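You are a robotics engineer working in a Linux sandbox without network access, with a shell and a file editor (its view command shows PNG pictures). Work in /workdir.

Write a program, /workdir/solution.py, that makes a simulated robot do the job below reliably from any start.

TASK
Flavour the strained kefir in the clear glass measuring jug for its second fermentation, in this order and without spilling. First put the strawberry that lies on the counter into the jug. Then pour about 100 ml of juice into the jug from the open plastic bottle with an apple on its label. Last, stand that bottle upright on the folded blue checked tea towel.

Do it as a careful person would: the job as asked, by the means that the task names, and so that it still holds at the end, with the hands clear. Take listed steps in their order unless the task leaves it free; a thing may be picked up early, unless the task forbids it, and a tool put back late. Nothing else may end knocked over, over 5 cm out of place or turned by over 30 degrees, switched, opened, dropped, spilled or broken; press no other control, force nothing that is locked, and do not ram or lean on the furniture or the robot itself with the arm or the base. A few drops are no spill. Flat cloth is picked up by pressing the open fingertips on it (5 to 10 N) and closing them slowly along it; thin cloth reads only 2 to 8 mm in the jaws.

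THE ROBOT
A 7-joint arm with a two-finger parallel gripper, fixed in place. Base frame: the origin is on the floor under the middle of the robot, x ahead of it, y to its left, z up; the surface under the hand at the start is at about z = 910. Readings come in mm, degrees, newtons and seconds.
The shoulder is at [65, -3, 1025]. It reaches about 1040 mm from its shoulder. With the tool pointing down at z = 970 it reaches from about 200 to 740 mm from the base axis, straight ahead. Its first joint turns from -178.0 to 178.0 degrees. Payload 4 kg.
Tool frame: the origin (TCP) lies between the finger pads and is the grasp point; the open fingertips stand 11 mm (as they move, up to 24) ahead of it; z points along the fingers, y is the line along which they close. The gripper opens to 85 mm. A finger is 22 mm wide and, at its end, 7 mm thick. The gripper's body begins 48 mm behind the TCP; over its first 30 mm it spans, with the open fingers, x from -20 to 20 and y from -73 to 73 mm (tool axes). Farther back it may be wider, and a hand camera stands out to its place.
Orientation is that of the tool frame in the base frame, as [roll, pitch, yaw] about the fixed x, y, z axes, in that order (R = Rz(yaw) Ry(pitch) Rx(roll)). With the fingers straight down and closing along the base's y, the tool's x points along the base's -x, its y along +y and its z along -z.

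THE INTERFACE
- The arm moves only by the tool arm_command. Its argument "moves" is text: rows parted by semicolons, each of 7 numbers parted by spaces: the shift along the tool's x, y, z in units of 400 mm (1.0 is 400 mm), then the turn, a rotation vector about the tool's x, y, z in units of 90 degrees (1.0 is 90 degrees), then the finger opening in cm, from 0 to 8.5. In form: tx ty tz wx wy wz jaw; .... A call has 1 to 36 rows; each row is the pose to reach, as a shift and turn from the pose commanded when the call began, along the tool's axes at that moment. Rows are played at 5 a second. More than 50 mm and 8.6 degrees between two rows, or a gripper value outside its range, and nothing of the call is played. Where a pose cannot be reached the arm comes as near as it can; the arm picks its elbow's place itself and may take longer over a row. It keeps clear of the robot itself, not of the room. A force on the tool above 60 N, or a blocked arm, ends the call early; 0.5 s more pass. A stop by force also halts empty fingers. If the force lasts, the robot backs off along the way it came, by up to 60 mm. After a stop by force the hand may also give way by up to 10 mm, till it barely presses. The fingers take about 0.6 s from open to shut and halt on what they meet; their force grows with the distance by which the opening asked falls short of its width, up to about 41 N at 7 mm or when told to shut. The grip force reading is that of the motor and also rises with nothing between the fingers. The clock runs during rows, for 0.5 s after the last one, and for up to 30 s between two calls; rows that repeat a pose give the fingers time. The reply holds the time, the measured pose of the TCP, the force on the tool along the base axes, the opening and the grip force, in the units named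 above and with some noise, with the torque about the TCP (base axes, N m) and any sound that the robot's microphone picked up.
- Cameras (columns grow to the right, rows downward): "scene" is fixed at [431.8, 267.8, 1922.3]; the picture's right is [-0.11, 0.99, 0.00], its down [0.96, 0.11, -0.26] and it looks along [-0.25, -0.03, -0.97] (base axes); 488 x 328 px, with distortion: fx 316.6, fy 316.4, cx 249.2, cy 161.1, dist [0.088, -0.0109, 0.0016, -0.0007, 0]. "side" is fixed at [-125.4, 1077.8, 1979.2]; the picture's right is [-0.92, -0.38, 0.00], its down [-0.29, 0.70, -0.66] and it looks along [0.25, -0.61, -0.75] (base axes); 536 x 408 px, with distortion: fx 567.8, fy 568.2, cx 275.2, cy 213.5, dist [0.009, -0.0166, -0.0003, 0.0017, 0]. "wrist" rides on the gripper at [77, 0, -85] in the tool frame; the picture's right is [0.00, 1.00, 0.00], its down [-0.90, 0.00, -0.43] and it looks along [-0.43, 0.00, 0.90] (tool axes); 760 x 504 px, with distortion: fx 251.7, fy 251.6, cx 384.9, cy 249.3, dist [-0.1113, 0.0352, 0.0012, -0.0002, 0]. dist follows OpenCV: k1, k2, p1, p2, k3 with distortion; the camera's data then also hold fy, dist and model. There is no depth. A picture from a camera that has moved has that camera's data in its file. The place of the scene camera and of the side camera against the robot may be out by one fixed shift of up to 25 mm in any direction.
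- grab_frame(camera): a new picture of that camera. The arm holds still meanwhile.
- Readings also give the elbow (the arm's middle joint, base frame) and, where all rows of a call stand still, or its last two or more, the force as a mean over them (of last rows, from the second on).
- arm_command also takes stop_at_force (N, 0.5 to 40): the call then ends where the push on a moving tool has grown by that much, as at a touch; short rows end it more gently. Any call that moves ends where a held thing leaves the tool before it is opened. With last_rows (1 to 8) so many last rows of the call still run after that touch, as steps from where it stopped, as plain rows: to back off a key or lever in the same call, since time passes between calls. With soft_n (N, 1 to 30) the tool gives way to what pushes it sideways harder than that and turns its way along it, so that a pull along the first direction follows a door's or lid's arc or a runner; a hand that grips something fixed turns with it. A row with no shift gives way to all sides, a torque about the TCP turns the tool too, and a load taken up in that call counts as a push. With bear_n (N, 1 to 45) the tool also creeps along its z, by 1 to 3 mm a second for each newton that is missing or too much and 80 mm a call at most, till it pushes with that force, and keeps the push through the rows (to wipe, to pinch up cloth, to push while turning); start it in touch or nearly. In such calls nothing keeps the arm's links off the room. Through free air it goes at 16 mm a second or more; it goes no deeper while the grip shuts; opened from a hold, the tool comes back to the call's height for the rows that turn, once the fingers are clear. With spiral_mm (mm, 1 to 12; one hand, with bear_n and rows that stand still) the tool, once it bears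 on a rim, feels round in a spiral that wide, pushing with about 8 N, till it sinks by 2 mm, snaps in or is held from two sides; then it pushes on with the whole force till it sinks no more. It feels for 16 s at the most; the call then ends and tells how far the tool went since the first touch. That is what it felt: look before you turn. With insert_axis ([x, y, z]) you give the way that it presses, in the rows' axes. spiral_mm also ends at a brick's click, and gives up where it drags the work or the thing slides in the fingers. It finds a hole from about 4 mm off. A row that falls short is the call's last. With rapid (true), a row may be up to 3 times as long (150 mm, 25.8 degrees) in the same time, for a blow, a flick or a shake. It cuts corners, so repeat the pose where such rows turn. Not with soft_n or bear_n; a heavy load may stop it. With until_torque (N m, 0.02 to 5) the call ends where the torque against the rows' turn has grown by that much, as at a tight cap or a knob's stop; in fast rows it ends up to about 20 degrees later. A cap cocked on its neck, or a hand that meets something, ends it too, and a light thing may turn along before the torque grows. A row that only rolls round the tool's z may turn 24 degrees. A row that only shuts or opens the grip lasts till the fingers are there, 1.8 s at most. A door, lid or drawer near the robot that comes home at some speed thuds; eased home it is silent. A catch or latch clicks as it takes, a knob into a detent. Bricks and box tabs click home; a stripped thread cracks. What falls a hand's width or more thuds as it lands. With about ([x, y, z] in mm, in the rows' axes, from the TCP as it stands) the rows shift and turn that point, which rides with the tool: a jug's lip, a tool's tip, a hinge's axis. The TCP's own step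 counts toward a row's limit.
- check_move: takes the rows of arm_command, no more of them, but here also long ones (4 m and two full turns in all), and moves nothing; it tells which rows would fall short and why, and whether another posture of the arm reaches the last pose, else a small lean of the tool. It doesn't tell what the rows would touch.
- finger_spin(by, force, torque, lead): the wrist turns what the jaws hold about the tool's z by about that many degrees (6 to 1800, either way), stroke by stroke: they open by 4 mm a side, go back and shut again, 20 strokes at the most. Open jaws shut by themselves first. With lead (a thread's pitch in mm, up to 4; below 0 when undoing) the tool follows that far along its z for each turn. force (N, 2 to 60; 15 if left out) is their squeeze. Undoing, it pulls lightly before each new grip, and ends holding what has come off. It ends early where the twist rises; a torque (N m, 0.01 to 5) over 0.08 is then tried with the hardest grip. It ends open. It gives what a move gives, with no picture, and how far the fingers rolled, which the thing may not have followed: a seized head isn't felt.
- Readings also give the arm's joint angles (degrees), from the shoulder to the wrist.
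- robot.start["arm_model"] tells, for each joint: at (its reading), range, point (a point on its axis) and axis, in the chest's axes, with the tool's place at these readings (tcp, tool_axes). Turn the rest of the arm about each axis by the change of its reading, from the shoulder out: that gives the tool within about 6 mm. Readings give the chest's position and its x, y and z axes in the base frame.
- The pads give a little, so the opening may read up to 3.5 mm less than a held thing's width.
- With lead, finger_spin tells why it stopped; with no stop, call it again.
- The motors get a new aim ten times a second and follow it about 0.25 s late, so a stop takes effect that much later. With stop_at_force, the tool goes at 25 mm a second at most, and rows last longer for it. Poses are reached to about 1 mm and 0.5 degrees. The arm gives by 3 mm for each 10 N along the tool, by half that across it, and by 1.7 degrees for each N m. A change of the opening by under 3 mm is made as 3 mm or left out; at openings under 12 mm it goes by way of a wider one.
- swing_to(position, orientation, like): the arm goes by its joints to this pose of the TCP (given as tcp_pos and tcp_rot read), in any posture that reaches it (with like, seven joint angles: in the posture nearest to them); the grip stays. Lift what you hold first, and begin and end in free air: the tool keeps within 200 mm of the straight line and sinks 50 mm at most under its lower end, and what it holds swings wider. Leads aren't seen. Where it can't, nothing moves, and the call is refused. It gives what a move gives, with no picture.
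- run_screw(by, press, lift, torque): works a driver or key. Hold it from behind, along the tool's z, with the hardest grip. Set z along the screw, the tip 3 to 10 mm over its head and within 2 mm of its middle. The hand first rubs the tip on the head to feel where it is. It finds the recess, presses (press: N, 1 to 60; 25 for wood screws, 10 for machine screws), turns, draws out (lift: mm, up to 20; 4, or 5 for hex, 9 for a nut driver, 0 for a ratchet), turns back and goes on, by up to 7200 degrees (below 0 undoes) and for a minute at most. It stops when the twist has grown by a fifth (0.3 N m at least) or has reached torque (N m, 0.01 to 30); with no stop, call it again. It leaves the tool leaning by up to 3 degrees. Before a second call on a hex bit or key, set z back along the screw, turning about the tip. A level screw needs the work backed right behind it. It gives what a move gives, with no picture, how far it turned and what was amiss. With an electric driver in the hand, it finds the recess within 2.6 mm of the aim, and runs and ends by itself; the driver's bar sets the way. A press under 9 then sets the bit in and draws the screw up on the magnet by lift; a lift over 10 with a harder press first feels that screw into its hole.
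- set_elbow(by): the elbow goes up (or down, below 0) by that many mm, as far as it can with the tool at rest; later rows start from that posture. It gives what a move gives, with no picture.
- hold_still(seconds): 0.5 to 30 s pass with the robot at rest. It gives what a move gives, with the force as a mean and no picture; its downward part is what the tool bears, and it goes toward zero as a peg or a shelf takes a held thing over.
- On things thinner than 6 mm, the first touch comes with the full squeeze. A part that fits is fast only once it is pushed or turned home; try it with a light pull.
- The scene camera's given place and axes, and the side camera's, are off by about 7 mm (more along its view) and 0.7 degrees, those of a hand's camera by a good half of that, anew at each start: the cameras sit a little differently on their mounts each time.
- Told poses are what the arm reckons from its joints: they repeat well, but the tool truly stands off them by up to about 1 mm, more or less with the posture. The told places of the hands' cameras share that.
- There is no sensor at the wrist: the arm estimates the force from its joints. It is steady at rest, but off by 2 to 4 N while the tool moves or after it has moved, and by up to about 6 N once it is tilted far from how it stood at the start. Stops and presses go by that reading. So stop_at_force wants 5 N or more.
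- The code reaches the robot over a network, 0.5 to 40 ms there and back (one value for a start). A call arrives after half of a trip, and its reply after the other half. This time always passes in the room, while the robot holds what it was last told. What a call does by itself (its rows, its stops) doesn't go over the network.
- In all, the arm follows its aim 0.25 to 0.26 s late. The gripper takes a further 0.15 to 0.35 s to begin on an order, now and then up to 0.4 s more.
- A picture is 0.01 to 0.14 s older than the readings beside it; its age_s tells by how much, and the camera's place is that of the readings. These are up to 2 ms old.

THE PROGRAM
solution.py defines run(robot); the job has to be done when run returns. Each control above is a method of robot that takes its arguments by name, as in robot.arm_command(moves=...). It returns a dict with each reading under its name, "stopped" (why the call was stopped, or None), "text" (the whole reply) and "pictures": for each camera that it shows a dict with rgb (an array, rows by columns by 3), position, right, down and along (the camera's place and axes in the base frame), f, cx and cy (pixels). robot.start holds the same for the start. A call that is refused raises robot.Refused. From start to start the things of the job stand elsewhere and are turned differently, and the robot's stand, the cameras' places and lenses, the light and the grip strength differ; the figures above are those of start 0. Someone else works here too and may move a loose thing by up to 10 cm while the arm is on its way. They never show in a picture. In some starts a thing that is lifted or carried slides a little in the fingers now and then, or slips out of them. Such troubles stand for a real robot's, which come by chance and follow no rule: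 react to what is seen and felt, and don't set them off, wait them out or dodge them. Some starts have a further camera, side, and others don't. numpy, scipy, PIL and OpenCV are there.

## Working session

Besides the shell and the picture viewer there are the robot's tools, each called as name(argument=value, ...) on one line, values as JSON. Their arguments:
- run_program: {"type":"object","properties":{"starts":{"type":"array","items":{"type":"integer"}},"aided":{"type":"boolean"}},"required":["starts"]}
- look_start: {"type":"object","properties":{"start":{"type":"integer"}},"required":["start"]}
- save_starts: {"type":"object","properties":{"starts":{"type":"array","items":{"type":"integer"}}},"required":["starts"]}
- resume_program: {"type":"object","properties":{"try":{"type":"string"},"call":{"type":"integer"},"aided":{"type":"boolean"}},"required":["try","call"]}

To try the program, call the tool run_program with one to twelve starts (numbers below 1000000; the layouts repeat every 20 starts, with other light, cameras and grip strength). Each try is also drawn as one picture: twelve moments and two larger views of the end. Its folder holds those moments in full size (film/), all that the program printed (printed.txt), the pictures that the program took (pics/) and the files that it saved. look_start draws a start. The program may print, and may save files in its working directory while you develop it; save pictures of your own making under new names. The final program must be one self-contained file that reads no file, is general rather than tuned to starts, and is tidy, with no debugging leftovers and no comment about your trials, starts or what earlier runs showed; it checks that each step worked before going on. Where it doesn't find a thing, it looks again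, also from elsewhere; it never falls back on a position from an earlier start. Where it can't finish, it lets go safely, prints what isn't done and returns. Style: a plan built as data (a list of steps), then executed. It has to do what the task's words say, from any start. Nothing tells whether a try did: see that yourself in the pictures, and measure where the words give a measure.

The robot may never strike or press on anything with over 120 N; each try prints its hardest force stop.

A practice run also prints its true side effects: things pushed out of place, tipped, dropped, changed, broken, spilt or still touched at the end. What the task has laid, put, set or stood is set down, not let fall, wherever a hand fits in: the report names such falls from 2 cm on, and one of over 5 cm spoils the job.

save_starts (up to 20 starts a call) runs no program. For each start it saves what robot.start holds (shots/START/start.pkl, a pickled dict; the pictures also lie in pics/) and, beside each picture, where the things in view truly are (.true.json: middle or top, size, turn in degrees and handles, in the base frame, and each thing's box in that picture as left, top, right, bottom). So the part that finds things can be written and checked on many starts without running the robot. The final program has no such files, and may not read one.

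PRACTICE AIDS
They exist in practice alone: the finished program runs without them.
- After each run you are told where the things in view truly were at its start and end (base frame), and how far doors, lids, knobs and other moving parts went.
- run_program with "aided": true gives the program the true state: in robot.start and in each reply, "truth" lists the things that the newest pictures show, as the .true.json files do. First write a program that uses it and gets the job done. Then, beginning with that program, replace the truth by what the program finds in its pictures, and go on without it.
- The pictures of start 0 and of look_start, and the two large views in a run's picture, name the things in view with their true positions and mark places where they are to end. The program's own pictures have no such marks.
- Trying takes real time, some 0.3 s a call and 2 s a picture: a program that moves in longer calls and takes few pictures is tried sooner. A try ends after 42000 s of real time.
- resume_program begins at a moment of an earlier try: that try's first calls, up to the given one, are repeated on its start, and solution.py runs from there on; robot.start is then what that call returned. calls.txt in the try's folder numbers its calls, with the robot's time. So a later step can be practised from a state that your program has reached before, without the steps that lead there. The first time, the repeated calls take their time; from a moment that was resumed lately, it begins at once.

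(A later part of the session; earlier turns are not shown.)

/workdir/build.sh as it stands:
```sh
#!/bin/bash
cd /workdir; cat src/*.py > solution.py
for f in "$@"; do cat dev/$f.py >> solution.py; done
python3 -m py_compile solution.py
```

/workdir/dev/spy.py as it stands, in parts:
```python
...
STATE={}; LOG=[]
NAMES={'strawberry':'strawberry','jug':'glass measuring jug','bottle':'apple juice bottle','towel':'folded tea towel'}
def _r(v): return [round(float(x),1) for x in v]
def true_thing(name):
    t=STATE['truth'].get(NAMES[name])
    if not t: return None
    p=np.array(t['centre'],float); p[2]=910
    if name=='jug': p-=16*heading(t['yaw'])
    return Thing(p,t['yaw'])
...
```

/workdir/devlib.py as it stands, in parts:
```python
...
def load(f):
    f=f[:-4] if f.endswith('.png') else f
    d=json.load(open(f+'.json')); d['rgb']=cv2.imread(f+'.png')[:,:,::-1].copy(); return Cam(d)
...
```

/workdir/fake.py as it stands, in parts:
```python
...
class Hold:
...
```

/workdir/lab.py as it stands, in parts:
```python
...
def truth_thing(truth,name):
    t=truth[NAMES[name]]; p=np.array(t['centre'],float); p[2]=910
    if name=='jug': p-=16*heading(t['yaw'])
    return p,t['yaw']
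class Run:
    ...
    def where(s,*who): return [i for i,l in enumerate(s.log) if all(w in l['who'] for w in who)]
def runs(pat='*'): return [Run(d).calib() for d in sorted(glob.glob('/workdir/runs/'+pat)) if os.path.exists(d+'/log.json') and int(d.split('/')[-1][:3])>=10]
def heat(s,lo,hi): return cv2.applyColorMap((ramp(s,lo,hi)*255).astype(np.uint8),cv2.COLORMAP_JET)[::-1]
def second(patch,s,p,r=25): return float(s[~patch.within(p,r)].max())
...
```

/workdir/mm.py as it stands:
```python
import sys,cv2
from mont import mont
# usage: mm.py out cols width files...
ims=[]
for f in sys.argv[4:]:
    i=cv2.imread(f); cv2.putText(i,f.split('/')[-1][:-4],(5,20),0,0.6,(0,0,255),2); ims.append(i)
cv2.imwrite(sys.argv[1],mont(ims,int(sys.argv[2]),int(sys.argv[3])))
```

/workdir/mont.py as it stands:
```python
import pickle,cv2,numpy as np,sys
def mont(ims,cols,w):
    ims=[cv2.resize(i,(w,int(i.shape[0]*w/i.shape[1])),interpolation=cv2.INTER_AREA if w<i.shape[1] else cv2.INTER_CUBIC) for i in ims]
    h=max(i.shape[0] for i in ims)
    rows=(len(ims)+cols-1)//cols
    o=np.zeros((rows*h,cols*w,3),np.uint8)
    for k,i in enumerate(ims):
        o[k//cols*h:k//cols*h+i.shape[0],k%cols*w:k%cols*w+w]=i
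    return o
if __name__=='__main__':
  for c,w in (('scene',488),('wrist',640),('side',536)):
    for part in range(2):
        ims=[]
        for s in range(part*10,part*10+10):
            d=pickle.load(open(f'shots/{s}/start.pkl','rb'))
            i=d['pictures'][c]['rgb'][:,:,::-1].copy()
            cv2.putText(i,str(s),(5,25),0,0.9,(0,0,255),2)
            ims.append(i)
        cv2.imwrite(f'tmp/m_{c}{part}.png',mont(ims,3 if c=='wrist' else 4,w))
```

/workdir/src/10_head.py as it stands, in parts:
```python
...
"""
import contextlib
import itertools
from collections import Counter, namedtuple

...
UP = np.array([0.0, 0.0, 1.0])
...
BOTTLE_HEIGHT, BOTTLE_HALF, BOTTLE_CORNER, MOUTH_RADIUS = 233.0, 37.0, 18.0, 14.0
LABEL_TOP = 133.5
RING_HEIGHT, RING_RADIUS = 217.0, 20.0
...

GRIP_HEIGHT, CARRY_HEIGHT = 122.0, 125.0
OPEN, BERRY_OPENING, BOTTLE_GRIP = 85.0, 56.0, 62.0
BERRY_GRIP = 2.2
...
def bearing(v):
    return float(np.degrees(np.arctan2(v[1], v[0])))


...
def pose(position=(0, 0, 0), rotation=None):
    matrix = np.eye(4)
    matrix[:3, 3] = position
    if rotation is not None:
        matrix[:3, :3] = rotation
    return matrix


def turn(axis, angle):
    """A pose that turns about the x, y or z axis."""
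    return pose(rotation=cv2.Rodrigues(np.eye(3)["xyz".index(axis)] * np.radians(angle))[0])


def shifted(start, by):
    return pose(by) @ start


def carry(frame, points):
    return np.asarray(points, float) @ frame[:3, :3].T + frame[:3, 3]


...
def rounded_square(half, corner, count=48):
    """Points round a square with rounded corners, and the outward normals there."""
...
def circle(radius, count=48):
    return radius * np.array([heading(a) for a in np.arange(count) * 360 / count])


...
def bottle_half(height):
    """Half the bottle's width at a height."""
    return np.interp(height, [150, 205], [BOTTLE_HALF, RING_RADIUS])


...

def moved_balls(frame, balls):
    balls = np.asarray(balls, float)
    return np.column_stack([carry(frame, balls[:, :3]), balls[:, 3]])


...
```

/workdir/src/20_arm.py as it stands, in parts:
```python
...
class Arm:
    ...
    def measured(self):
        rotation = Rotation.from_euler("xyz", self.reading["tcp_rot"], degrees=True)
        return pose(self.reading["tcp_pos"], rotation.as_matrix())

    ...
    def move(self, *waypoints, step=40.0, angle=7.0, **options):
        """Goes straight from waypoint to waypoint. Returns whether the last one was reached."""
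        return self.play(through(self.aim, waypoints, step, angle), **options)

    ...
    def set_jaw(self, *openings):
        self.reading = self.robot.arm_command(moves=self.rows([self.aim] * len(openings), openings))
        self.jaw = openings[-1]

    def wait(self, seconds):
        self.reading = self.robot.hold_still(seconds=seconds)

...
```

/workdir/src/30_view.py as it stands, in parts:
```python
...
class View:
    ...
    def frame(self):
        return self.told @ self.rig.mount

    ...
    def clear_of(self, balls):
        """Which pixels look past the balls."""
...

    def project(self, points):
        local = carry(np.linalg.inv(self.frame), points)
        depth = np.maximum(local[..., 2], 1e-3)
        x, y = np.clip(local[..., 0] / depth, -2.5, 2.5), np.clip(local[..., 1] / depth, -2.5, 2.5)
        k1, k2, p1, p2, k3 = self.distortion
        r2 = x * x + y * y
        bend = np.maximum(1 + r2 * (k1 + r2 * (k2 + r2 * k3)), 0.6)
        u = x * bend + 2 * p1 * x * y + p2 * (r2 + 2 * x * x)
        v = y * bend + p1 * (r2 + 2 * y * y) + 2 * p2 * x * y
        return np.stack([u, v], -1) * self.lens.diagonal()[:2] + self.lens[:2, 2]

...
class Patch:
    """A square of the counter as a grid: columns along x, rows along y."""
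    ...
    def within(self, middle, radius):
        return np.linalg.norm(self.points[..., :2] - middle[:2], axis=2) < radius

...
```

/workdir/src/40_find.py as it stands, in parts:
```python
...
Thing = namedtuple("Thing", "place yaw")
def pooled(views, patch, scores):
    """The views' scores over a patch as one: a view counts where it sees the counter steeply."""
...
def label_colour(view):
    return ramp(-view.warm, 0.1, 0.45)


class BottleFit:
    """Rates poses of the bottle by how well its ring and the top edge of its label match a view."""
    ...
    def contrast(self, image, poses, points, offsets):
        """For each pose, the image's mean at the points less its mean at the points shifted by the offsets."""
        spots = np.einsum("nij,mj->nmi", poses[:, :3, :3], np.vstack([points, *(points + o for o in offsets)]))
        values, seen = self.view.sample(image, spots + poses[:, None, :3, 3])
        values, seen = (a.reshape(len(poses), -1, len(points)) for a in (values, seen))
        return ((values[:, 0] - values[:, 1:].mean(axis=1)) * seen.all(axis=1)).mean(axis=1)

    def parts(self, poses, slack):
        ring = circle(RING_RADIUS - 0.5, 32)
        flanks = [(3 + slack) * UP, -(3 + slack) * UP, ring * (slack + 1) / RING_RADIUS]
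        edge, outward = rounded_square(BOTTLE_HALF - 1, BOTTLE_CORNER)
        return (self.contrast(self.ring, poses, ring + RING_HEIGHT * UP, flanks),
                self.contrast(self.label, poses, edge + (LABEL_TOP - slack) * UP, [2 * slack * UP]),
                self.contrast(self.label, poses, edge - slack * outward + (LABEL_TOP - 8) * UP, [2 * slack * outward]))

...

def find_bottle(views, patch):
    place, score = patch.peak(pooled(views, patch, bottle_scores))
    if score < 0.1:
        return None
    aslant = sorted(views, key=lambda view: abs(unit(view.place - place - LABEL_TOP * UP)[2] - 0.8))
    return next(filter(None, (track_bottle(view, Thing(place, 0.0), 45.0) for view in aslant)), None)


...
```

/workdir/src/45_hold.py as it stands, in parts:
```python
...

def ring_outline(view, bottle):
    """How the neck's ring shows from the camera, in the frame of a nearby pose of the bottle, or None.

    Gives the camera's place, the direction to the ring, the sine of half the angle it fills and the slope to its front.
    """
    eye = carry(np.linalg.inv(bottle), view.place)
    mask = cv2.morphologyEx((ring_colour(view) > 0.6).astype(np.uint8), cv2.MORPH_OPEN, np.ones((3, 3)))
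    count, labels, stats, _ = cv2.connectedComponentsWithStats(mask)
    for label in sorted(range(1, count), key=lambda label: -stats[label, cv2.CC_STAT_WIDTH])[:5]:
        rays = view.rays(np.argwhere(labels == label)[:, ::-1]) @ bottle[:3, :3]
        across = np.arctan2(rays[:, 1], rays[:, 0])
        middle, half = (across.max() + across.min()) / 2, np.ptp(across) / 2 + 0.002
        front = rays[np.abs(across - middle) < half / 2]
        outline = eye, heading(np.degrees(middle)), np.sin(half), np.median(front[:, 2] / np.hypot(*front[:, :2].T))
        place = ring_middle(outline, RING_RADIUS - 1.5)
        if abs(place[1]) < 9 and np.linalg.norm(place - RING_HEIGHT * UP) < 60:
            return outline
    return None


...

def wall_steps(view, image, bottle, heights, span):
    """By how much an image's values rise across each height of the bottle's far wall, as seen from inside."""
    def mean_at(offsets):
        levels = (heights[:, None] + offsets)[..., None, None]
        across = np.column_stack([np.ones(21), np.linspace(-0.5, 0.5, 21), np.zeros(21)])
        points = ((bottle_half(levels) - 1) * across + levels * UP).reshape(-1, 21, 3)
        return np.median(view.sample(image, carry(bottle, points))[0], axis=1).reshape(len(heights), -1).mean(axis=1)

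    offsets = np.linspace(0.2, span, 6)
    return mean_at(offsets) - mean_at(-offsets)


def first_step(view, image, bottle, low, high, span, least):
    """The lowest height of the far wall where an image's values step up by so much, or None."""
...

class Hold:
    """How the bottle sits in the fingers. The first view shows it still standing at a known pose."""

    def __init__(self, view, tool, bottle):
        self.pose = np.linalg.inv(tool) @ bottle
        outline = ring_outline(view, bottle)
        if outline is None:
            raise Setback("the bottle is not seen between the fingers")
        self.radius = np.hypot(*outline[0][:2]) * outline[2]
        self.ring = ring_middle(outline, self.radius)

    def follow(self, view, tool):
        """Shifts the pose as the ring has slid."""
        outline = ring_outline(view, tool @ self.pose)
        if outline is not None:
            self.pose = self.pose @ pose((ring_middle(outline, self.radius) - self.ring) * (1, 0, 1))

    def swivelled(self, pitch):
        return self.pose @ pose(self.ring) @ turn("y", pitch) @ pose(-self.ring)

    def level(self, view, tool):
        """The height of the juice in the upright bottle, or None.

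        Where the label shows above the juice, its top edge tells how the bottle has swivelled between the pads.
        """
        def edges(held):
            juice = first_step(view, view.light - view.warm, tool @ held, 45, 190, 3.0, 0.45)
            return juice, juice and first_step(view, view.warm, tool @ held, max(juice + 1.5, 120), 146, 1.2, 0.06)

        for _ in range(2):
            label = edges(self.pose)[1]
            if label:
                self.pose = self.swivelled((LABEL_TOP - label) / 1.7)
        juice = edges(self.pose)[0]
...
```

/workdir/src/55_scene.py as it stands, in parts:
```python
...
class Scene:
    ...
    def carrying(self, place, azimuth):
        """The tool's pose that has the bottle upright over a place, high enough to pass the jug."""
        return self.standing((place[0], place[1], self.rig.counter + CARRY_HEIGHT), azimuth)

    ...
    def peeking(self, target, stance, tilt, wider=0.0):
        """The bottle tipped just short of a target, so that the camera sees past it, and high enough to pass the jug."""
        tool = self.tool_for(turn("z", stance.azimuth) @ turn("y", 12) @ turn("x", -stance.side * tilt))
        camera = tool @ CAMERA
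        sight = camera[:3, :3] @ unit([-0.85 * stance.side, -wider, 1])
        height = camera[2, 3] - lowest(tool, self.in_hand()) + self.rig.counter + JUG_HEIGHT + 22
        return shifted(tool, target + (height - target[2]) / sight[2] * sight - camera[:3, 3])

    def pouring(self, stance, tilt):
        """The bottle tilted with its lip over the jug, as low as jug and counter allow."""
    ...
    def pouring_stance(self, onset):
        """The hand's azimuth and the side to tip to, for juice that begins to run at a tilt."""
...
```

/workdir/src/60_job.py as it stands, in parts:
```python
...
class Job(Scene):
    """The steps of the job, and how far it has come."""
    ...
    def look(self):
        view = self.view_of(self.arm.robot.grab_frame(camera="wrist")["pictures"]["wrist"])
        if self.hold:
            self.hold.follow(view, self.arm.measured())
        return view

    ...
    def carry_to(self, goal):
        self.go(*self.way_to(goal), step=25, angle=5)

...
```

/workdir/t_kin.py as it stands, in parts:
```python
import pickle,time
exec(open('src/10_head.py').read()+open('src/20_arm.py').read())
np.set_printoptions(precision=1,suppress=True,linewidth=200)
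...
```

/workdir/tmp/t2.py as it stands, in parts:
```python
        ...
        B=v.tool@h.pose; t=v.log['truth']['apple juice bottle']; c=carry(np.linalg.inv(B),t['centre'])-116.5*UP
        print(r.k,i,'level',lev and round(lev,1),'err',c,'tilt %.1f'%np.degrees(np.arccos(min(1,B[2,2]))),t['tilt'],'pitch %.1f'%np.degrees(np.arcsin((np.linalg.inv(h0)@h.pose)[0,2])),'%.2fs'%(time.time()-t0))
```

```bash
cd /workdir && cat > dev/resume.py <<'E'
import pickle
def revive(robot,k,rig):
    """a Job in the middle of a try"""
    st=pickle.load(open(f'/workdir/shots/{k%20}/start.pkl','rb'))
    robot.start=dict(robot.start); robot.start.setdefault('arm_model',st['arm_model'])
    job=Job(robot); job.calibrated=True
    job.rig.mount=pose(rig[0],Rotation.from_rotvec(rig[1],degrees=True).as_matrix()); job.rig.counter=910.; job.rig.hue=np.array(rig[2])
    for t in json.load(open(f'/workdir/shots/{k%20}/pics/000_scene.true.json'))['things']: STATE['truth'].setdefault(t['name'],t)
    for n in NAMES: job.things[n]=true_thing(n)
    return job
def inhand(job,tag=''):
    t=STATE['truth'][NAMES['bottle']]; print('   INHAND',tag,_r(carry(np.linalg.inv(job.arm.measured()),t['centre'])),t['tilt'],job.arm.reading['gripper_width'],job.arm.reading['grip_force'])
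E
cat > dev/e1.py <<'E'
def _run(robot):
    job=revive(robot,1,([-3.6,2.4,-6.0],[-.1,0,.1],[.161,.362])); arm=job.arm; job.berry_in_jug=True
    for w in (74,66,62,58,50,30,0): arm.set_jaw(w); arm.wait(.5)
    view,tool,place=job.look(),arm.measured(),job.things['bottle'].place; az=bearing(tool[:3,2])
    job.hold=Hold(view,tool,pose(place)@turn('z',az)); job.taken_from=job.things.pop('bottle'); inhand(job)
    arm.move(shifted(arm.aim,10*UP),step=5); arm.wait(.5); inhand(job)
    arm.move(job.carrying(place,az),step=15); job.look(); inhand(job)
    st=job.pouring_stance(79); job.carry_to(job.peeking(job.things['jug'].place+45*UP,st,45)); job.look(); inhand(job)
    arm.move(*(job.pouring(st,t) for t in np.linspace(45,70,8)),step=15); job.look(); inhand(job)
    arm.wait(3); job.look(); inhand(job)
E
./build.sh spy resume e1
```

```text
(no output)
```

resume_program(try="011_start1", call=93, aided=true)

```text
start 1: the program ran to its end; ended at 174 s after 25 calls; force stops 0; side effects: juice tipped; juice is still touched; picture: runs/012_start1/film.png
truly, at the start (base frame, mm): strawberry middle [600.0, 177.0, 925.0], turned 17.0 degrees; glass measuring jug middle [412.0, 259.0, 958.0], turned 77.0 degrees; apple juice bottle middle [604.0, -57.0, 1026.0], turned 8.0 degrees; folded tea towel middle [202.0, 540.0, 918.0], turned 85.0 degrees
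truly, at the end (base frame, mm): strawberry middle [414.0, 234.0, 946.0], turned 66.0 degrees; glass measuring jug middle [412.0, 259.0, 958.0], turned 77.0 degrees; apple juice bottle middle [297.0, 253.0, 1059.0], turned 83.0 degrees; folded tea towel middle [202.0, 540.0, 918.0], turned 85.0 degrees; cotton string middle [684.0, 437.0, 911.0]
truly, parts that move: right unit drawer slides from 0 (shut) to 475 (open) mm: 0 at the start, 0 to 0 on the way, 0 at the end
```

```bash
cd /workdir; d=$(ls -d runs/* | tail -1); echo $d; grep -v '^ *$' $d/printed.txt | cut -c1-200 | sed -E 's/ q \[[^]]*\]//'
```

```text
runs/012_start1
1 arm_c set_jaw/_run/_run_code t 143.9 [592.0, -60.1, 1032.0] F [-2.56, 1.25, -0.18] w 74.4 0.9
2 hold_ wait/_run/_run_code t 144.9 [592.0, -60.2, 1031.7] F [-2.16, 1.71, 0.62] w 74.4 1.3
3 arm_c set_jaw/_run/_run_code t 146.0 [591.9, -60.4, 1032.1] F [-2.46, 1.54, 0.79] w 70.4 13.1
4 hold_ wait/_run/_run_code t 147.0 [591.9, -60.4, 1032.1] F [-2.58, 1.01, 0.08] w 70.4 13.0
5 arm_c set_jaw/_run/_run_code t 148.1 [592.0, -60.4, 1032.3] F [-2.6, 1.16, 0.27] w 69.1 21.5
6 hold_ wait/_run/_run_code t 149.1 [591.9, -60.4, 1032.3] F [-2.96, 2.09, 2.3] w 69.1 21.1
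7 arm_c set_jaw/_run/_run_code t 149.8 [592.0, -60.4, 1032.3] F [-2.94, 2.11, 2.42] w 69.1 21.7
8 hold_ wait/_run/_run_code t 150.8 [592.0, -60.4, 1032.3] F [-2.92, 2.11, 2.41] w 69.1 21.0
9 arm_c set_jaw/_run/_run_code t 151.5 [592.0, -60.4, 1032.3] F [-2.94, 2.1, 2.42] w 69.1 21.6
10 hold_ wait/_run/_run_code t 152.5 [592.0, -60.4, 1032.3] F [-2.92, 2.11, 2.43] w 69.1 21.8
11 arm_c set_jaw/_run/_run_code t 153.2 [592.0, -60.4, 1032.3] F [-2.91, 2.11, 2.39] w 69.1 21.2
12 hold_ wait/_run/_run_code t 154.2 [592.0, -60.4, 1032.3] F [-2.9, 2.13, 2.41] w 69.1 22.3
13 arm_c set_jaw/_run/_run_code t 154.9 [592.0, -60.4, 1032.3] F [-2.89, 2.1, 2.39] w 69.1 21.3
14 hold_ wait/_run/_run_code t 155.9 [592.0, -60.4, 1032.3] F [-2.87, 2.1, 2.4] w 69.1 21.6
15 PIC 0 _run _run_code _run_module_as_main
   INHAND  [0.9, 0.3, 14.1] 1 69.1 21.6
   TRUTH apple juice bottle [605.0, -59.0, 1027.0] -> [605.0, -59.0, 1036.0] 7.0 1
16 arm_c _run/_run_code/_run_module_as_main t 157.1 [592.2, -60.9, 1041.6] F [-1.1, 0.8, -7.0] w 68.8 20.9
17 hold_ wait/_run/_run_code t 158.1 [592.4, -60.7, 1041.8] F [-1.09, 0.77, -7.04] w 68.8 20.4
   INHAND  [0.8, 0.0, 14.9] 1 68.8 20.4
   TRUTH apple juice bottle [606.0, -59.0, 1036.0] -> [610.0, -58.0, 1112.0] 7.0 3
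18 arm_c _run/_run_code/_run_module_as_main t 160.2 [592.6, -60.0, 1158.0] F [-2.2, 0.1, -7.3] w 67.2 24.2
19 PIC 1 _run _run_code _run_module_as_main
   HOLD [-136.7, -1.4, 89.1] level None err [-3.0, -1.9, -0.6] tilt 0 3
   INHAND  [-33.8, 0.2, 35.8] 3 67.2 24.2
   TRUTH apple juice bottle [610.0, -58.0, 1112.0] -> [283.0, 220.0, 1136.0] 78.0 45
20 arm_c carry_to/_run/_run_code t 167.6 [314.3, 199.0, 1174.5] F [0.0, -0.2, -6.6] w 67.2 23.8
21 PIC 2 _run _run_code _run_module_as_main
   HOLD [-151.6, -1.3, 108.1] level None err [-8.1, -1.7, 18.4] tilt 46 45
   INHAND  [-33.8, -0.1, 42.0] 45 67.2 23.8
   TRUTH apple juice bottle [283.0, 220.0, 1136.0] -> [297.0, 253.0, 1059.0] 83.0 69
22 arm_c _run/_run_code/_run_module_as_main t 170.3 [339.9, 225.2, 1076.5] F [-0.1, 0.4, -7.6] w 67.2 24.4
23 PIC 3 _run _run_code _run_module_as_main
   HOLD [-145.2, -1.3, 111.2] level None err [-16.9, -2.0, 12.3] tilt 70 69
   INHAND  [-36.7, 0.3, 39.7] 69 67.2 24.4
24 hold_ wait/_run/_run_code t 173.9 [339.9, 225.2, 1076.7] F [0.03, 0.21, -7.56] w 67.2 23.9
25 PIC 4 _run _run_code _run_module_as_main
   HOLD [-145.1, -1.3, 110.9] level None err [-16.7, -2.1, 12.0] tilt 70 69
   INHAND  [-36.7, 0.4, 39.7] 69 67.2 23.9
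CPU 0.6656292429999999
```

```bash
cd /workdir && cat > dev/e1.py <<'E'
def _run(robot):
    job=revive(robot,1,([-3.6,2.4,-6.0],[-.1,0,.1],[.161,.362])); arm=job.arm; job.berry_in_jug=True
    arm.move(shifted(arm.aim,-32*UP),step=10)
    arm.set_jaw(74,58)
    view,tool,place=job.look(),arm.measured(),job.things['bottle'].place; az=bearing(tool[:3,2]); inhand(job)
    base=arm.aim
    for z in (20,40,60,80,100,125): arm.move(shifted(base,z*UP),step=4); inhand(job,z)
    job.look()
    for z in (65,165,65,165): arm.move(shifted(base,z*UP),step=15); inhand(job,z)
    job.look()
E
./build.sh spy resume e1
```

```text
(no output)
```

resume_program(try="011_start1", call=93, aided=true)

```text
start 1: the program ran to its end; ended at 162 s after 15 calls; force stops 0; side effects: juice is still touched; picture: runs/013_start1/film.png
truly, at the start (base frame, mm): strawberry middle [600.0, 177.0, 925.0], turned 17.0 degrees; glass measuring jug middle [412.0, 259.0, 958.0], turned 77.0 degrees; apple juice bottle middle [604.0, -57.0, 1026.0], turned 8.0 degrees; folded tea towel middle [202.0, 540.0, 918.0], turned 85.0 degrees
truly, at the end (base frame, mm): strawberry middle [414.0, 234.0, 946.0], turned 66.0 degrees; glass measuring jug middle [412.0, 259.0, 958.0], turned 77.0 degrees; apple juice bottle middle [605.0, -59.0, 1185.0], turned 7.0 degrees; folded tea towel middle [202.0, 540.0, 918.0], turned 85.0 degrees; lid middle [813.0, 35.0, 917.0], turned -45.0 degrees; wooden spoon middle [827.0, -233.0, 918.0], turned -45.0 degrees; spoon middle [976.0, -14.0, 919.0], turned 127.0 degrees
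truly, parts that move: right unit drawer slides from 0 (shut) to 475 (open) mm: 0 at the start, 0 to 0 on the way, 0 at the end
```

```bash
cd /workdir; d=$(ls -d runs/* | tail -1); echo $d; grep -v '^ *$' $d/printed.txt | cut -c1-200 | sed -E 's/ q \[[^]]*\]//'; python3 mm.py tmp/a.png 3 660 $(ls $d/pics/*wrist.png | tail -3)
```

```text
runs/013_start1
1 arm_c _run/_run_code/_run_module_as_main t 144.1 [592.7, -60.2, 1000.1] F [-2.1, -0.9, 0.4] w 85.1 0.0
2 arm_c set_jaw/_run/_run_code t 145.4 [592.6, -60.2, 1000.6] F [-2.46, 0.63, 0.73] w 68.5 24.4
3 PIC 0 _run _run_code _run_module_as_main
   INHAND  [28.3, 0.4, 0.0] 0 68.5 24.4
   TRUTH apple juice bottle [605.0, -59.0, 1026.0] -> [606.0, -59.0, 1040.0] 7.0 0
4 arm_c _run/_run_code/_run_module_as_main t 146.9 [593.3, -60.2, 1020.3] F [-1.3, 0.7, -6.9] w 68.0 23.9
   INHAND 20 [23.3, 0.4, 2.7] 0 68.0 23.9
   TRUTH apple juice bottle [606.0, -59.0, 1040.0] -> [605.0, -59.0, 1060.0] 7.0 0
5 arm_c _run/_run_code/_run_module_as_main t 148.4 [592.6, -60.1, 1039.7] F [-2.6, 0.0, -6.1] w 68.0 23.7
   INHAND 40 [23.7, 0.5, 2.2] 0 68.0 23.7
   TRUTH apple juice bottle [605.0, -59.0, 1060.0] -> [605.0, -59.0, 1080.0] 7.0 0
6 arm_c _run/_run_code/_run_module_as_main t 149.9 [593.0, -60.6, 1060.1] F [-1.8, 1.1, -6.1] w 68.0 23.9
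   INHAND 60 [23.2, -0.1, 2.1] 0 68.0 23.9
   TRUTH apple juice bottle [605.0, -59.0, 1080.0] -> [606.0, -59.0, 1100.0] 7.0 0
7 arm_c _run/_run_code/_run_module_as_main t 151.4 [593.5, -60.8, 1079.7] F [-2.2, 0.6, -7.9] w 68.0 23.5
   INHAND 80 [23.8, -0.2, 2.4] 0 68.0 23.5
   TRUTH apple juice bottle [606.0, -59.0, 1100.0] -> [605.0, -59.0, 1120.0] 7.0 0
8 arm_c _run/_run_code/_run_module_as_main t 152.9 [592.9, -60.7, 1099.9] F [-2.7, 1.3, -7.4] w 68.0 23.6
   INHAND 100 [23.4, -0.1, 2.1] 0 68.0 23.6
   TRUTH apple juice bottle [605.0, -59.0, 1120.0] -> [605.0, -59.0, 1145.0] 7.0 0
9 arm_c _run/_run_code/_run_module_as_main t 154.8 [593.0, -60.4, 1124.6] F [-1.3, 1.1, -7.0] w 68.0 23.8
   INHAND 125 [23.6, 0.1, 1.8] 0 68.0 23.8
10 PIC 1 _run _run_code _run_module_as_main
   TRUTH apple juice bottle [605.0, -59.0, 1145.0] -> [605.0, -59.0, 1085.0] 7.0 0
11 arm_c _run/_run_code/_run_module_as_main t 156.3 [592.5, -60.9, 1064.6] F [-1.5, 0.2, -5.9] w 68.0 23.8
   INHAND 65 [23.9, -0.3, 2.3] 0 68.0 23.8
   TRUTH apple juice bottle [605.0, -59.0, 1085.0] -> [605.0, -59.0, 1186.0] 7.0 0
12 arm_c _run/_run_code/_run_module_as_main t 158.2 [593.0, -60.2, 1166.0] F [-1.6, 0.6, -7.3] w 68.0 23.7
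   INHAND 165 [23.3, 0.4, 2.1] 0 68.0 23.7
   TRUTH apple juice bottle [605.0, -59.0, 1186.0] -> [605.0, -59.0, 1085.0] 7.0 0
13 arm_c _run/_run_code/_run_module_as_main t 160.3 [592.9, -60.5, 1064.7] F [-1.6, 0.2, -6.4] w 68.0 24.0
   INHAND 65 [23.6, 0.1, 2.1] 0 68.0 24.0
   TRUTH apple juice bottle [605.0, -59.0, 1085.0] -> [605.0, -59.0, 1185.0] 7.0 0
14 arm_c _run/_run_code/_run_module_as_main t 162.2 [592.3, -60.8, 1164.9] F [-3.1, 1.0, -6.8] w 68.0 23.8
   INHAND 165 [23.7, -0.1, 2.8] 0 68.0 23.8
15 PIC 2 _run _run_code _run_module_as_main
CPU 0.180639848
```

View /workdir/tmp/a.png

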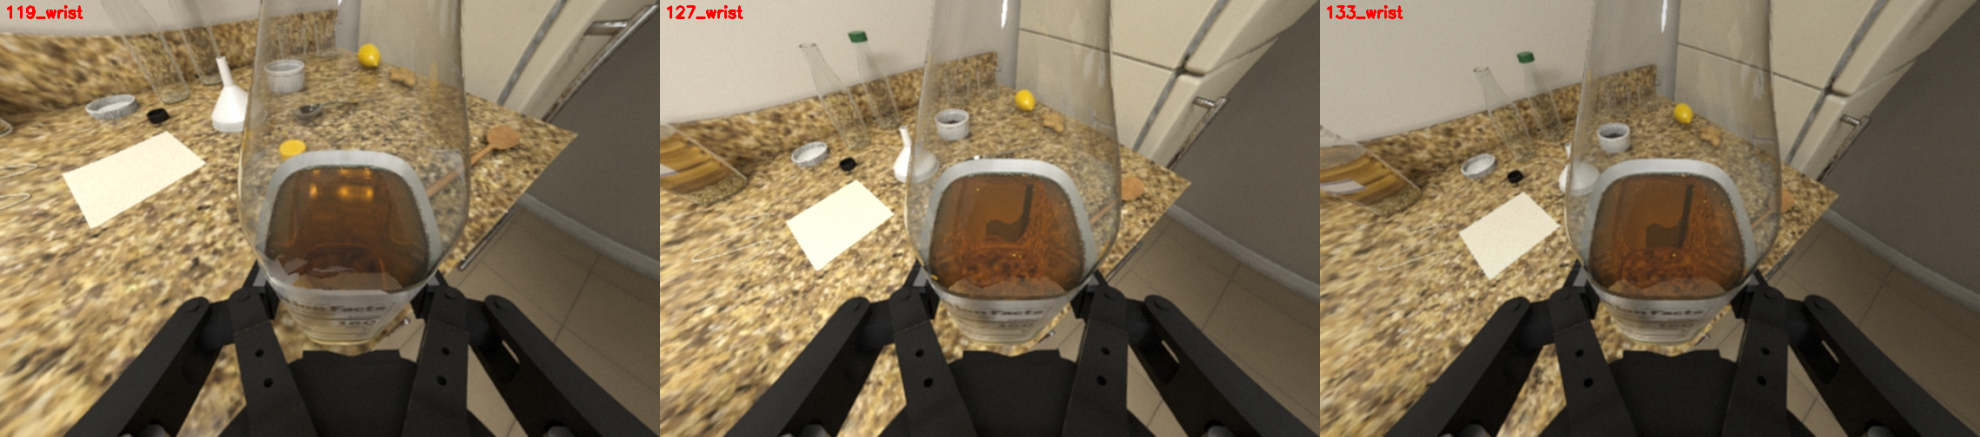

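```bash
cd /workdir
cat > tmp/t4.py <<'E'
import sys; sys.path.insert(0,'/workdir')
from lab import *
ims=[]
for r,i in ((runs('011_start9')[0],4),(runs('011_start1')[0],4),(runs('010_start16')[0],4)):
    v=r.view(i); P,_=truth_thing(v.log['truth'],'jug'); patch=Patch(P,200,1.5,910); S=pooled([v],patch,jug_scores)
    print(S[patch.within(P,10)].max(),second(patch,S,P))
    ims+=[v.rgb[:,:,::-1].copy(),cv2.resize(heat(S,0,1),(504,504))]
cv2.imwrite('tmp/a.png',np.vstack([np.hstack(ims[k:k+2]) for k in (0,2,4)]))
E
python3 tmp/t4.py
```

```text
0.6600779891014099 0.9768450856208801
1.0206972360610962 0.4251992702484131
0.8721581101417542 0.5102089643478394
```

View /workdir/tmp/a.png

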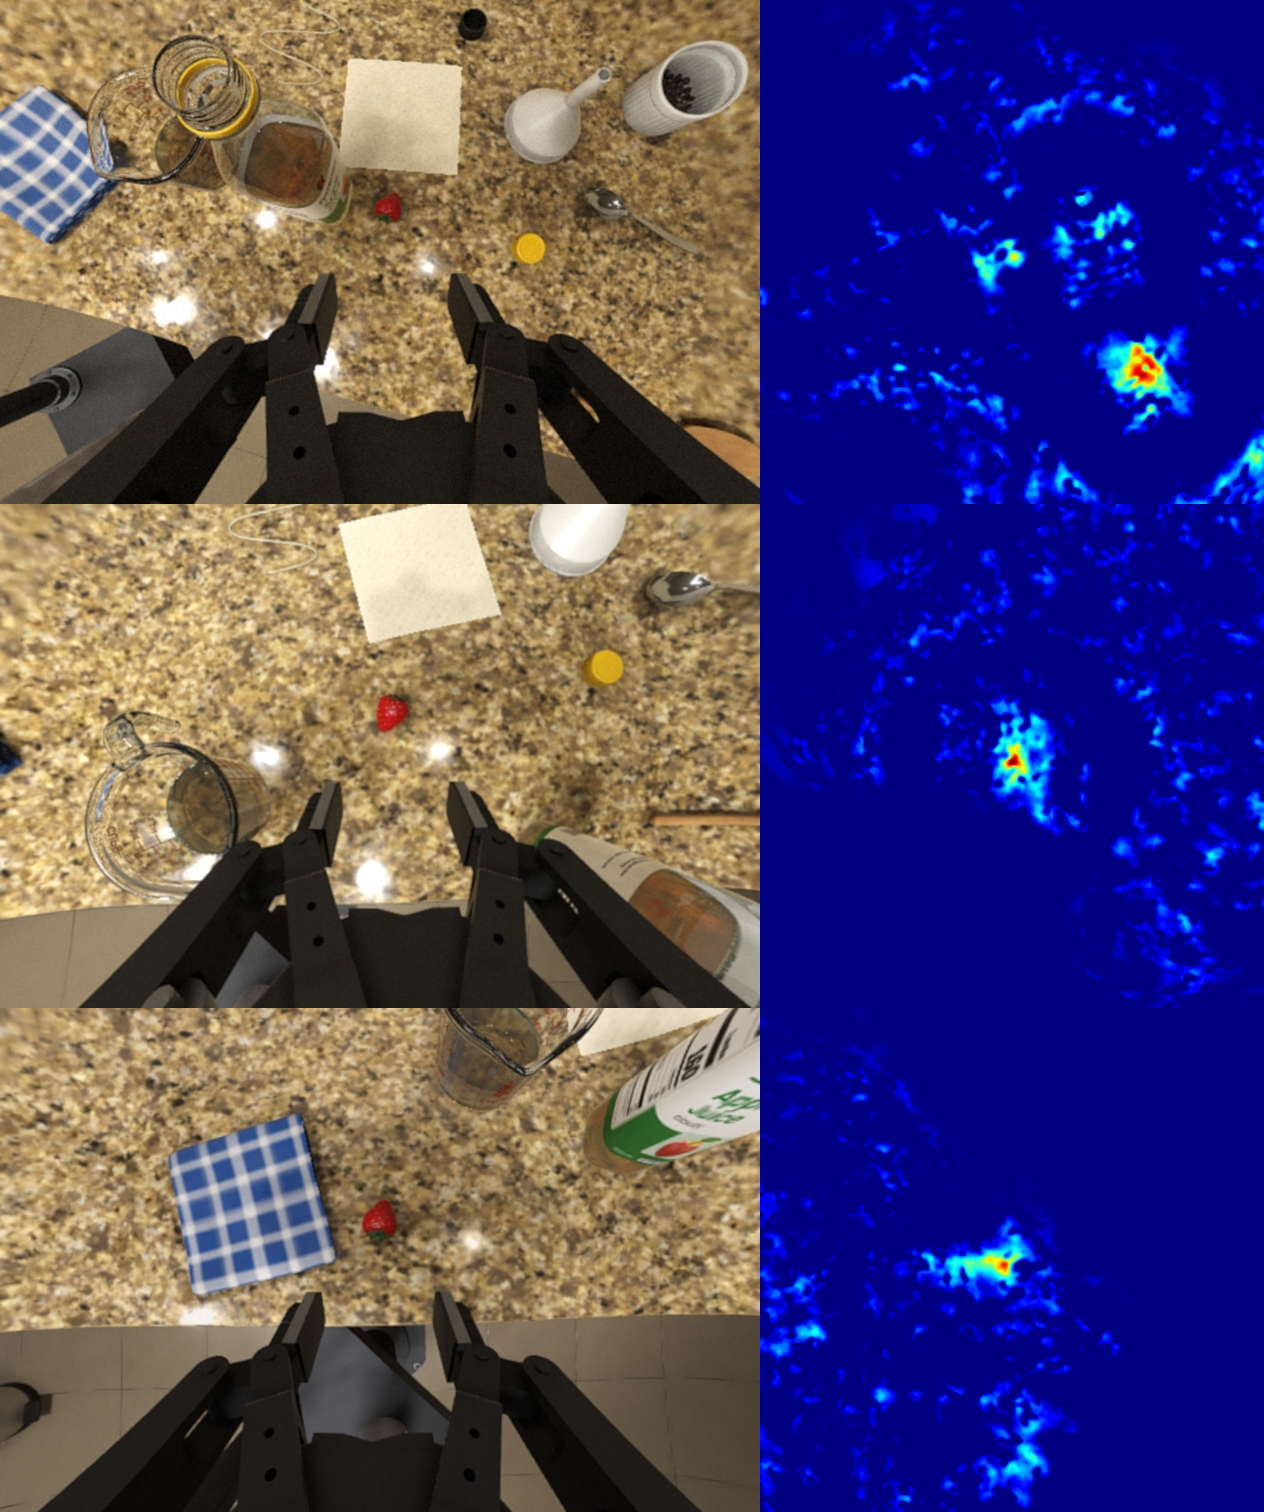

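```bash
cd /workdir && python3 - <<'E'
import re
s=open('src/30_view.py').read()
s=s.replace('''    def project(self, points):''','''    def without(self, balls):
        """This view with what lies behind the balls left out."""
        view = copy.copy(self)
        view.free = self.free & self.clear_of(balls)
        return view

    def project(self, points):''')
open('src/30_view.py','w').write(s)
s=open('src/10_head.py').read()
s=s.replace("import contextlib\n","import contextlib\nimport copy\n").replace("GRIP_HEIGHT, CARRY_HEIGHT = 122.0, 125.0","GRIP_HEIGHT, CARRY_HEIGHT = 88.0, 125.0").replace("85.0, 56.0, 62.0","85.0, 56.0, 60.0")
s=s.replace('''def moved_balls(frame, balls):''','''def bottle_core():
    """The bottle as a row of large balls in its own frame."""
    return np.array([(0, 0, z, bottle_half(z) + 3) for z in range(30, 230, 20)])


def moved_balls(frame, balls):''')
open('src/10_head.py','w').write(s)

s=open('src/40_find.py').read()
a=s.index('    def parts(self, poses, slack):'); b=s.index('def find_bottle(')
s=s[:a]+'''    def label_scores(self, poses, slack):
        edge, outward = rounded_square(BOTTLE_HALF - 1, BOTTLE_CORNER)
        return (self.contrast(self.label, poses, edge + (LABEL_TOP - slack) * UP, [2 * slack * UP])
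                + self.contrast(self.label, poses, edge - slack * outward + (LABEL_TOP - 8) * UP, [2 * slack * outward]))

    def rim_scores(self, poses, slack):
        edge = rounded_square(BOTTLE_HALF - 1, BOTTLE_CORNER, 96)[0]
        return self.contrast(self.label, poses, edge + (LABEL_TOP - slack) * UP, [2 * slack * UP])

    def scores(self, poses, slack):
        ring = circle(RING_RADIUS - 0.5, 32)
        flanks = [(3 + slack) * UP, -(3 + slack) * UP, ring * (slack + 1) / RING_RADIUS]
        return self.contrast(self.ring, poses, ring + RING_HEIGHT * UP, flanks) + self.label_scores(poses, slack)


def best_fit(rate, posed, spans, stiffness):
    """The parameters of the best rated pose, sought in ever finer grids within their spans, and its rating.

    Each parameter costs its stiffness for each unit that it is off zero.
    """
    middle, spans = np.zeros(len(spans)), np.array(spans, float)
    for count, slack in ((11, 4.0), (7, 2.5), (5, 1.5), (5, 1.0)):
        trials = middle + spans * np.array(list(itertools.product(np.linspace(-1, 1, count), repeat=len(spans))))
        scores = rate(np.array([posed(*trial) for trial in trials]), slack) - np.abs(trials) @ stiffness
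        middle, spans = trials[np.argmax(scores)], spans * 2.4 / (count - 1)
    return middle, float(rate(posed(*middle)[None], 2.5)[0])


def track_bottle(view, near, steady=0.001):
    """The bottle where it stands close to a known place, or None. Steady is the stiffness of the known yaw."""
    (x, y, yaw), score = best_fit(
        BottleFit(view).scores, lambda x, y, yaw: pose(near.place + (x, y, 0)) @ turn("z", near.yaw + yaw),
        (14, 14, 45), (0, 0, steady))
    return Thing(near.place + (x, y, 0), near.yaw + yaw) if score > 0.3 else None


'''+s[b:]
s=s.replace("track_bottle(view, Thing(place, 0.0), 45.0)","track_bottle(view, Thing(place, 0.0), 0.0)")
open('src/40_find.py','w').write(s)

s=open('src/45_hold.py').read()
a=s.index('def ring_outline'); b=s.index('def wall_steps'); s=s[:a]+s[b:]
a=s.index('class Hold:')
s=s[:a]+'''class Hold:
    """How the bottle sits in the fingers, by its label's top edge. The first view shows it standing at a known pose."""

    def __init__(self, view, tool, bottle):
        self.pose = np.linalg.inv(tool) @ bottle

    def follow(self, view, tool):
        """Corrects the pose as the bottle has slid and swivelled between the pads."""
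        def slid(ahead, down, pitch):
            return self.pose @ pose((ahead, 0, LABEL_TOP - down)) @ turn("y", pitch) @ pose(-LABEL_TOP * UP)

        found, score = best_fit(BottleFit(view).rim_scores, lambda *slide: tool @ slid(*slide),
                                (20, 35, 6), (0.003, 0.001, 0.01))
        self.score = score
        if score > 0.08:
            self.pose = slid(*found)

    def level(self, view, tool):
        """The height of the juice in the upright bottle, or None. Where the label's top shows, it serves as the mark."""
        bottle = tool @ self.pose
        juice = first_step(view, view.light - view.warm, bottle, 45, 190, 3.0, 0.45)
        if juice is None:
            return None
        label = first_step(view, view.warm, bottle, max(juice + 1.5, LABEL_TOP - 8), LABEL_TOP + 8, 1.2, 0.06)
        return float(bottle[2, :3] @ (BOTTLE_HALF - 1, 0, juice + LABEL_TOP - (label or LABEL_TOP)))
'''
open('src/45_hold.py','w').write(s)
E
cat > tmp/t5.py <<'E'
import sys; sys.path.insert(0,'/workdir')
from lab import *
def mk(d,src):
    r=Run('/workdir/runs/'+d); r.rig=runs(src)[0].rig; n=len(r.log); r.files=sorted(glob.glob(r.d+'/pics/*wrist.png'))[-n:]; return r
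S=[(r,range(18,25)) for r in runs('010*')]+[(runs('011_start1')[0],range(22,25)),(mk('012_start1','011_start1'),range(4)),(mk('013_start1','011_start1'),range(3))]
ims=[]
for r,I in S:
    v=r.view(I[0])
    c=np.array(v.log['truth']['apple juice bottle']['centre']); B=pose([c[0],c[1],910])@turn('z',bearing(v.tool[:3,2]))
    h=Hold(v,v.tool,B); h0=h.pose.copy()
    for i in I:
        v=r.view(i); t0=time.time(); h.follow(v,v.tool); B=v.tool@h.pose;  lev=h.level(v,v.tool) if B[2,2]>.97 else None
        t=v.log['truth']['apple juice bottle']; c=carry(np.linalg.inv(B),t['centre'])-116.5*UP
        print(v.name,'score %.2f'%h.score,'level',lev and round(lev,1),'err',c,'tilt %.1f'%np.degrees(np.arccos(min(1,B[2,2]))),t['tilt'],'pitch %.1f'%np.degrees(np.arcsin((np.linalg.inv(h0)@h.pose)[0,2])),'%.2fs'%(time.time()-t0))
        im=cv2.cvtColor((label_colour(v)*255*(.4+.6*v.free)).astype(np.uint8),cv2.COLOR_GRAY2BGR)
        for p in v.project(carry(B,rounded_square(36,18,48)[0]+LABEL_TOP*UP)): cv2.circle(im,tuple(np.round(p).astype(int)),1,(0,0,255),-1)
        im=im[130:450,235:535].copy(); cv2.putText(im,v.name,(5,15),0,.6,(0,255,0),2); ims.append(im)
cv2.imwrite('tmp/a.png',mont(ims,7,280))
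E
python3 tmp/t5.py
```

```text
010s0:18 score 0.33 level 109.8 err [-8.8  0.   7.5] tilt 0.1 0 pitch -0.1 0.11s
010s0:19 score 0.34 level 109.6 err [-9.4  0.2  7. ] tilt 0.2 0 pitch -0.3 0.11s
010s0:20 score 0.21 level None err [-10.2  -0.2   7.3] tilt 40.2 40 pitch -0.3 0.09s
010s0:21 score 0.12 level None err [-9.7  0.   5.5] tilt 59.8 60 pitch -0.3 0.09s
010s0:22 score 0.17 level 91.0 err [-9.6 -0.1  6.3] tilt 0.3 1 pitch -0.1 0.10s
010s0:23 score 0.31 level None err [-11.3  -0.6   8.5] tilt 40.5 41 pitch -0.1 0.09s
010s0:24 score 0.32 level 91.7 err [-10.7  -0.3   8.8] tilt 0.0 1 pitch -0.3 0.10s
010s16:18 score 0.08 level 149.2 err [ 0.   0.  -0.5] tilt 0.0 0 pitch 0.0 0.10s
010s16:19 score 0.11 level 103.6 err [ -6.    0.1 -36.9] tilt 0.2 0 pitch 0.0 0.10s
010s16:20 score 0.04 level None err [ -5.1   0.5 -36.5] tilt 40.4 40 pitch 0.0 0.09s
010s16:21 score 0.06 level None err [ -6.   -0.3 -37.2] tilt 59.9 60 pitch 0.0 0.09s
010s16:22 score 0.09 level 82.3 err [ -2.4   0.1 -57.1] tilt 0.1 2 pitch 0.0 0.10s
010s16:23 score 0.07 level None err [ -2.3   0.5 -56.5] tilt 40.2 39 pitch 0.0 0.09s
010s16:24 score 0.13 level 88.4 err [  9.6   0.2 -53.8] tilt 0.2 3 pitch 0.6 0.10s
010s8:18 score 0.13 level 115.7 err [-0.2  0.   5. ] tilt 0.3 1 pitch -0.3 0.10s
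010s8:19 score 0.23 level 111.4 err [-2.4  0.7  3.3] tilt 0.3 0 pitch -0.3 0.11s
010s8:20 score 0.08 level None err [ 1.5  0.3 -1.8] tilt 39.9 39 pitch -0.3 0.09s
010s8:21 score 0.12 level None err [2.  0.3 0.1] tilt 59.6 59 pitch -0.3 0.09s
010s8:22 score 0.22 level 89.0 err [-1.5  0.5  2.3] tilt 0.5 1 pitch -0.3 0.10s
010s8:23 score 0.24 level None err [0.3 0.2 3.2] tilt 40.1 42 pitch -0.3 0.09s
010s8:24 score 0.22 level 89.0 err [-2.5  0.1  5.1] tilt 0.4 3 pitch -0.3 0.10s
011s1:22 score 0.33 level 123.5 err [ 1.5  0.  -0.5] tilt 0.4 1 pitch -0.4 0.10s
011s1:23 score 0.20 level 123.5 err [ 4.1 -0.8 -2.2] tilt 0.8 0 pitch 0.1 0.10s
011s1:24 score 0.09 level None err [ 2.8 -1.5  8.9] tilt 46.2 42 pitch 0.1 0.09s
012s1:0 score 0.29 level 122.8 err [-1.2  0.   1.5] tilt 0.0 1 pitch 0.0 0.10s
012s1:1 score 0.23 level 124.3 err [-1.9  0.2  3.1] tilt 0.1 3 pitch 0.0 0.10s
012s1:2 score 0.13 level None err [ 3.2  0.5 -4.1] tilt 46.2 45 pitch 0.0 0.09s
012s1:3 score 0.03 level None err [-0.1  0.1 -5.7] tilt 69.9 69 pitch 0.0 0.09s
013s1:0 score 0.44 level 122.7 err [ 2.2  0.  -1.5] tilt 0.1 0 pitch 0.1 0.11s
013s1:1 score 0.42 level 123.6 err [ 1.8  0.3 -0.6] tilt 1.8 0 pitch -1.9 0.10s
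013s1:2 score 0.45 level 123.8 err [ 2.7  0.5 -0.9] tilt 1.7 0 pitch -1.5 0.10s
```

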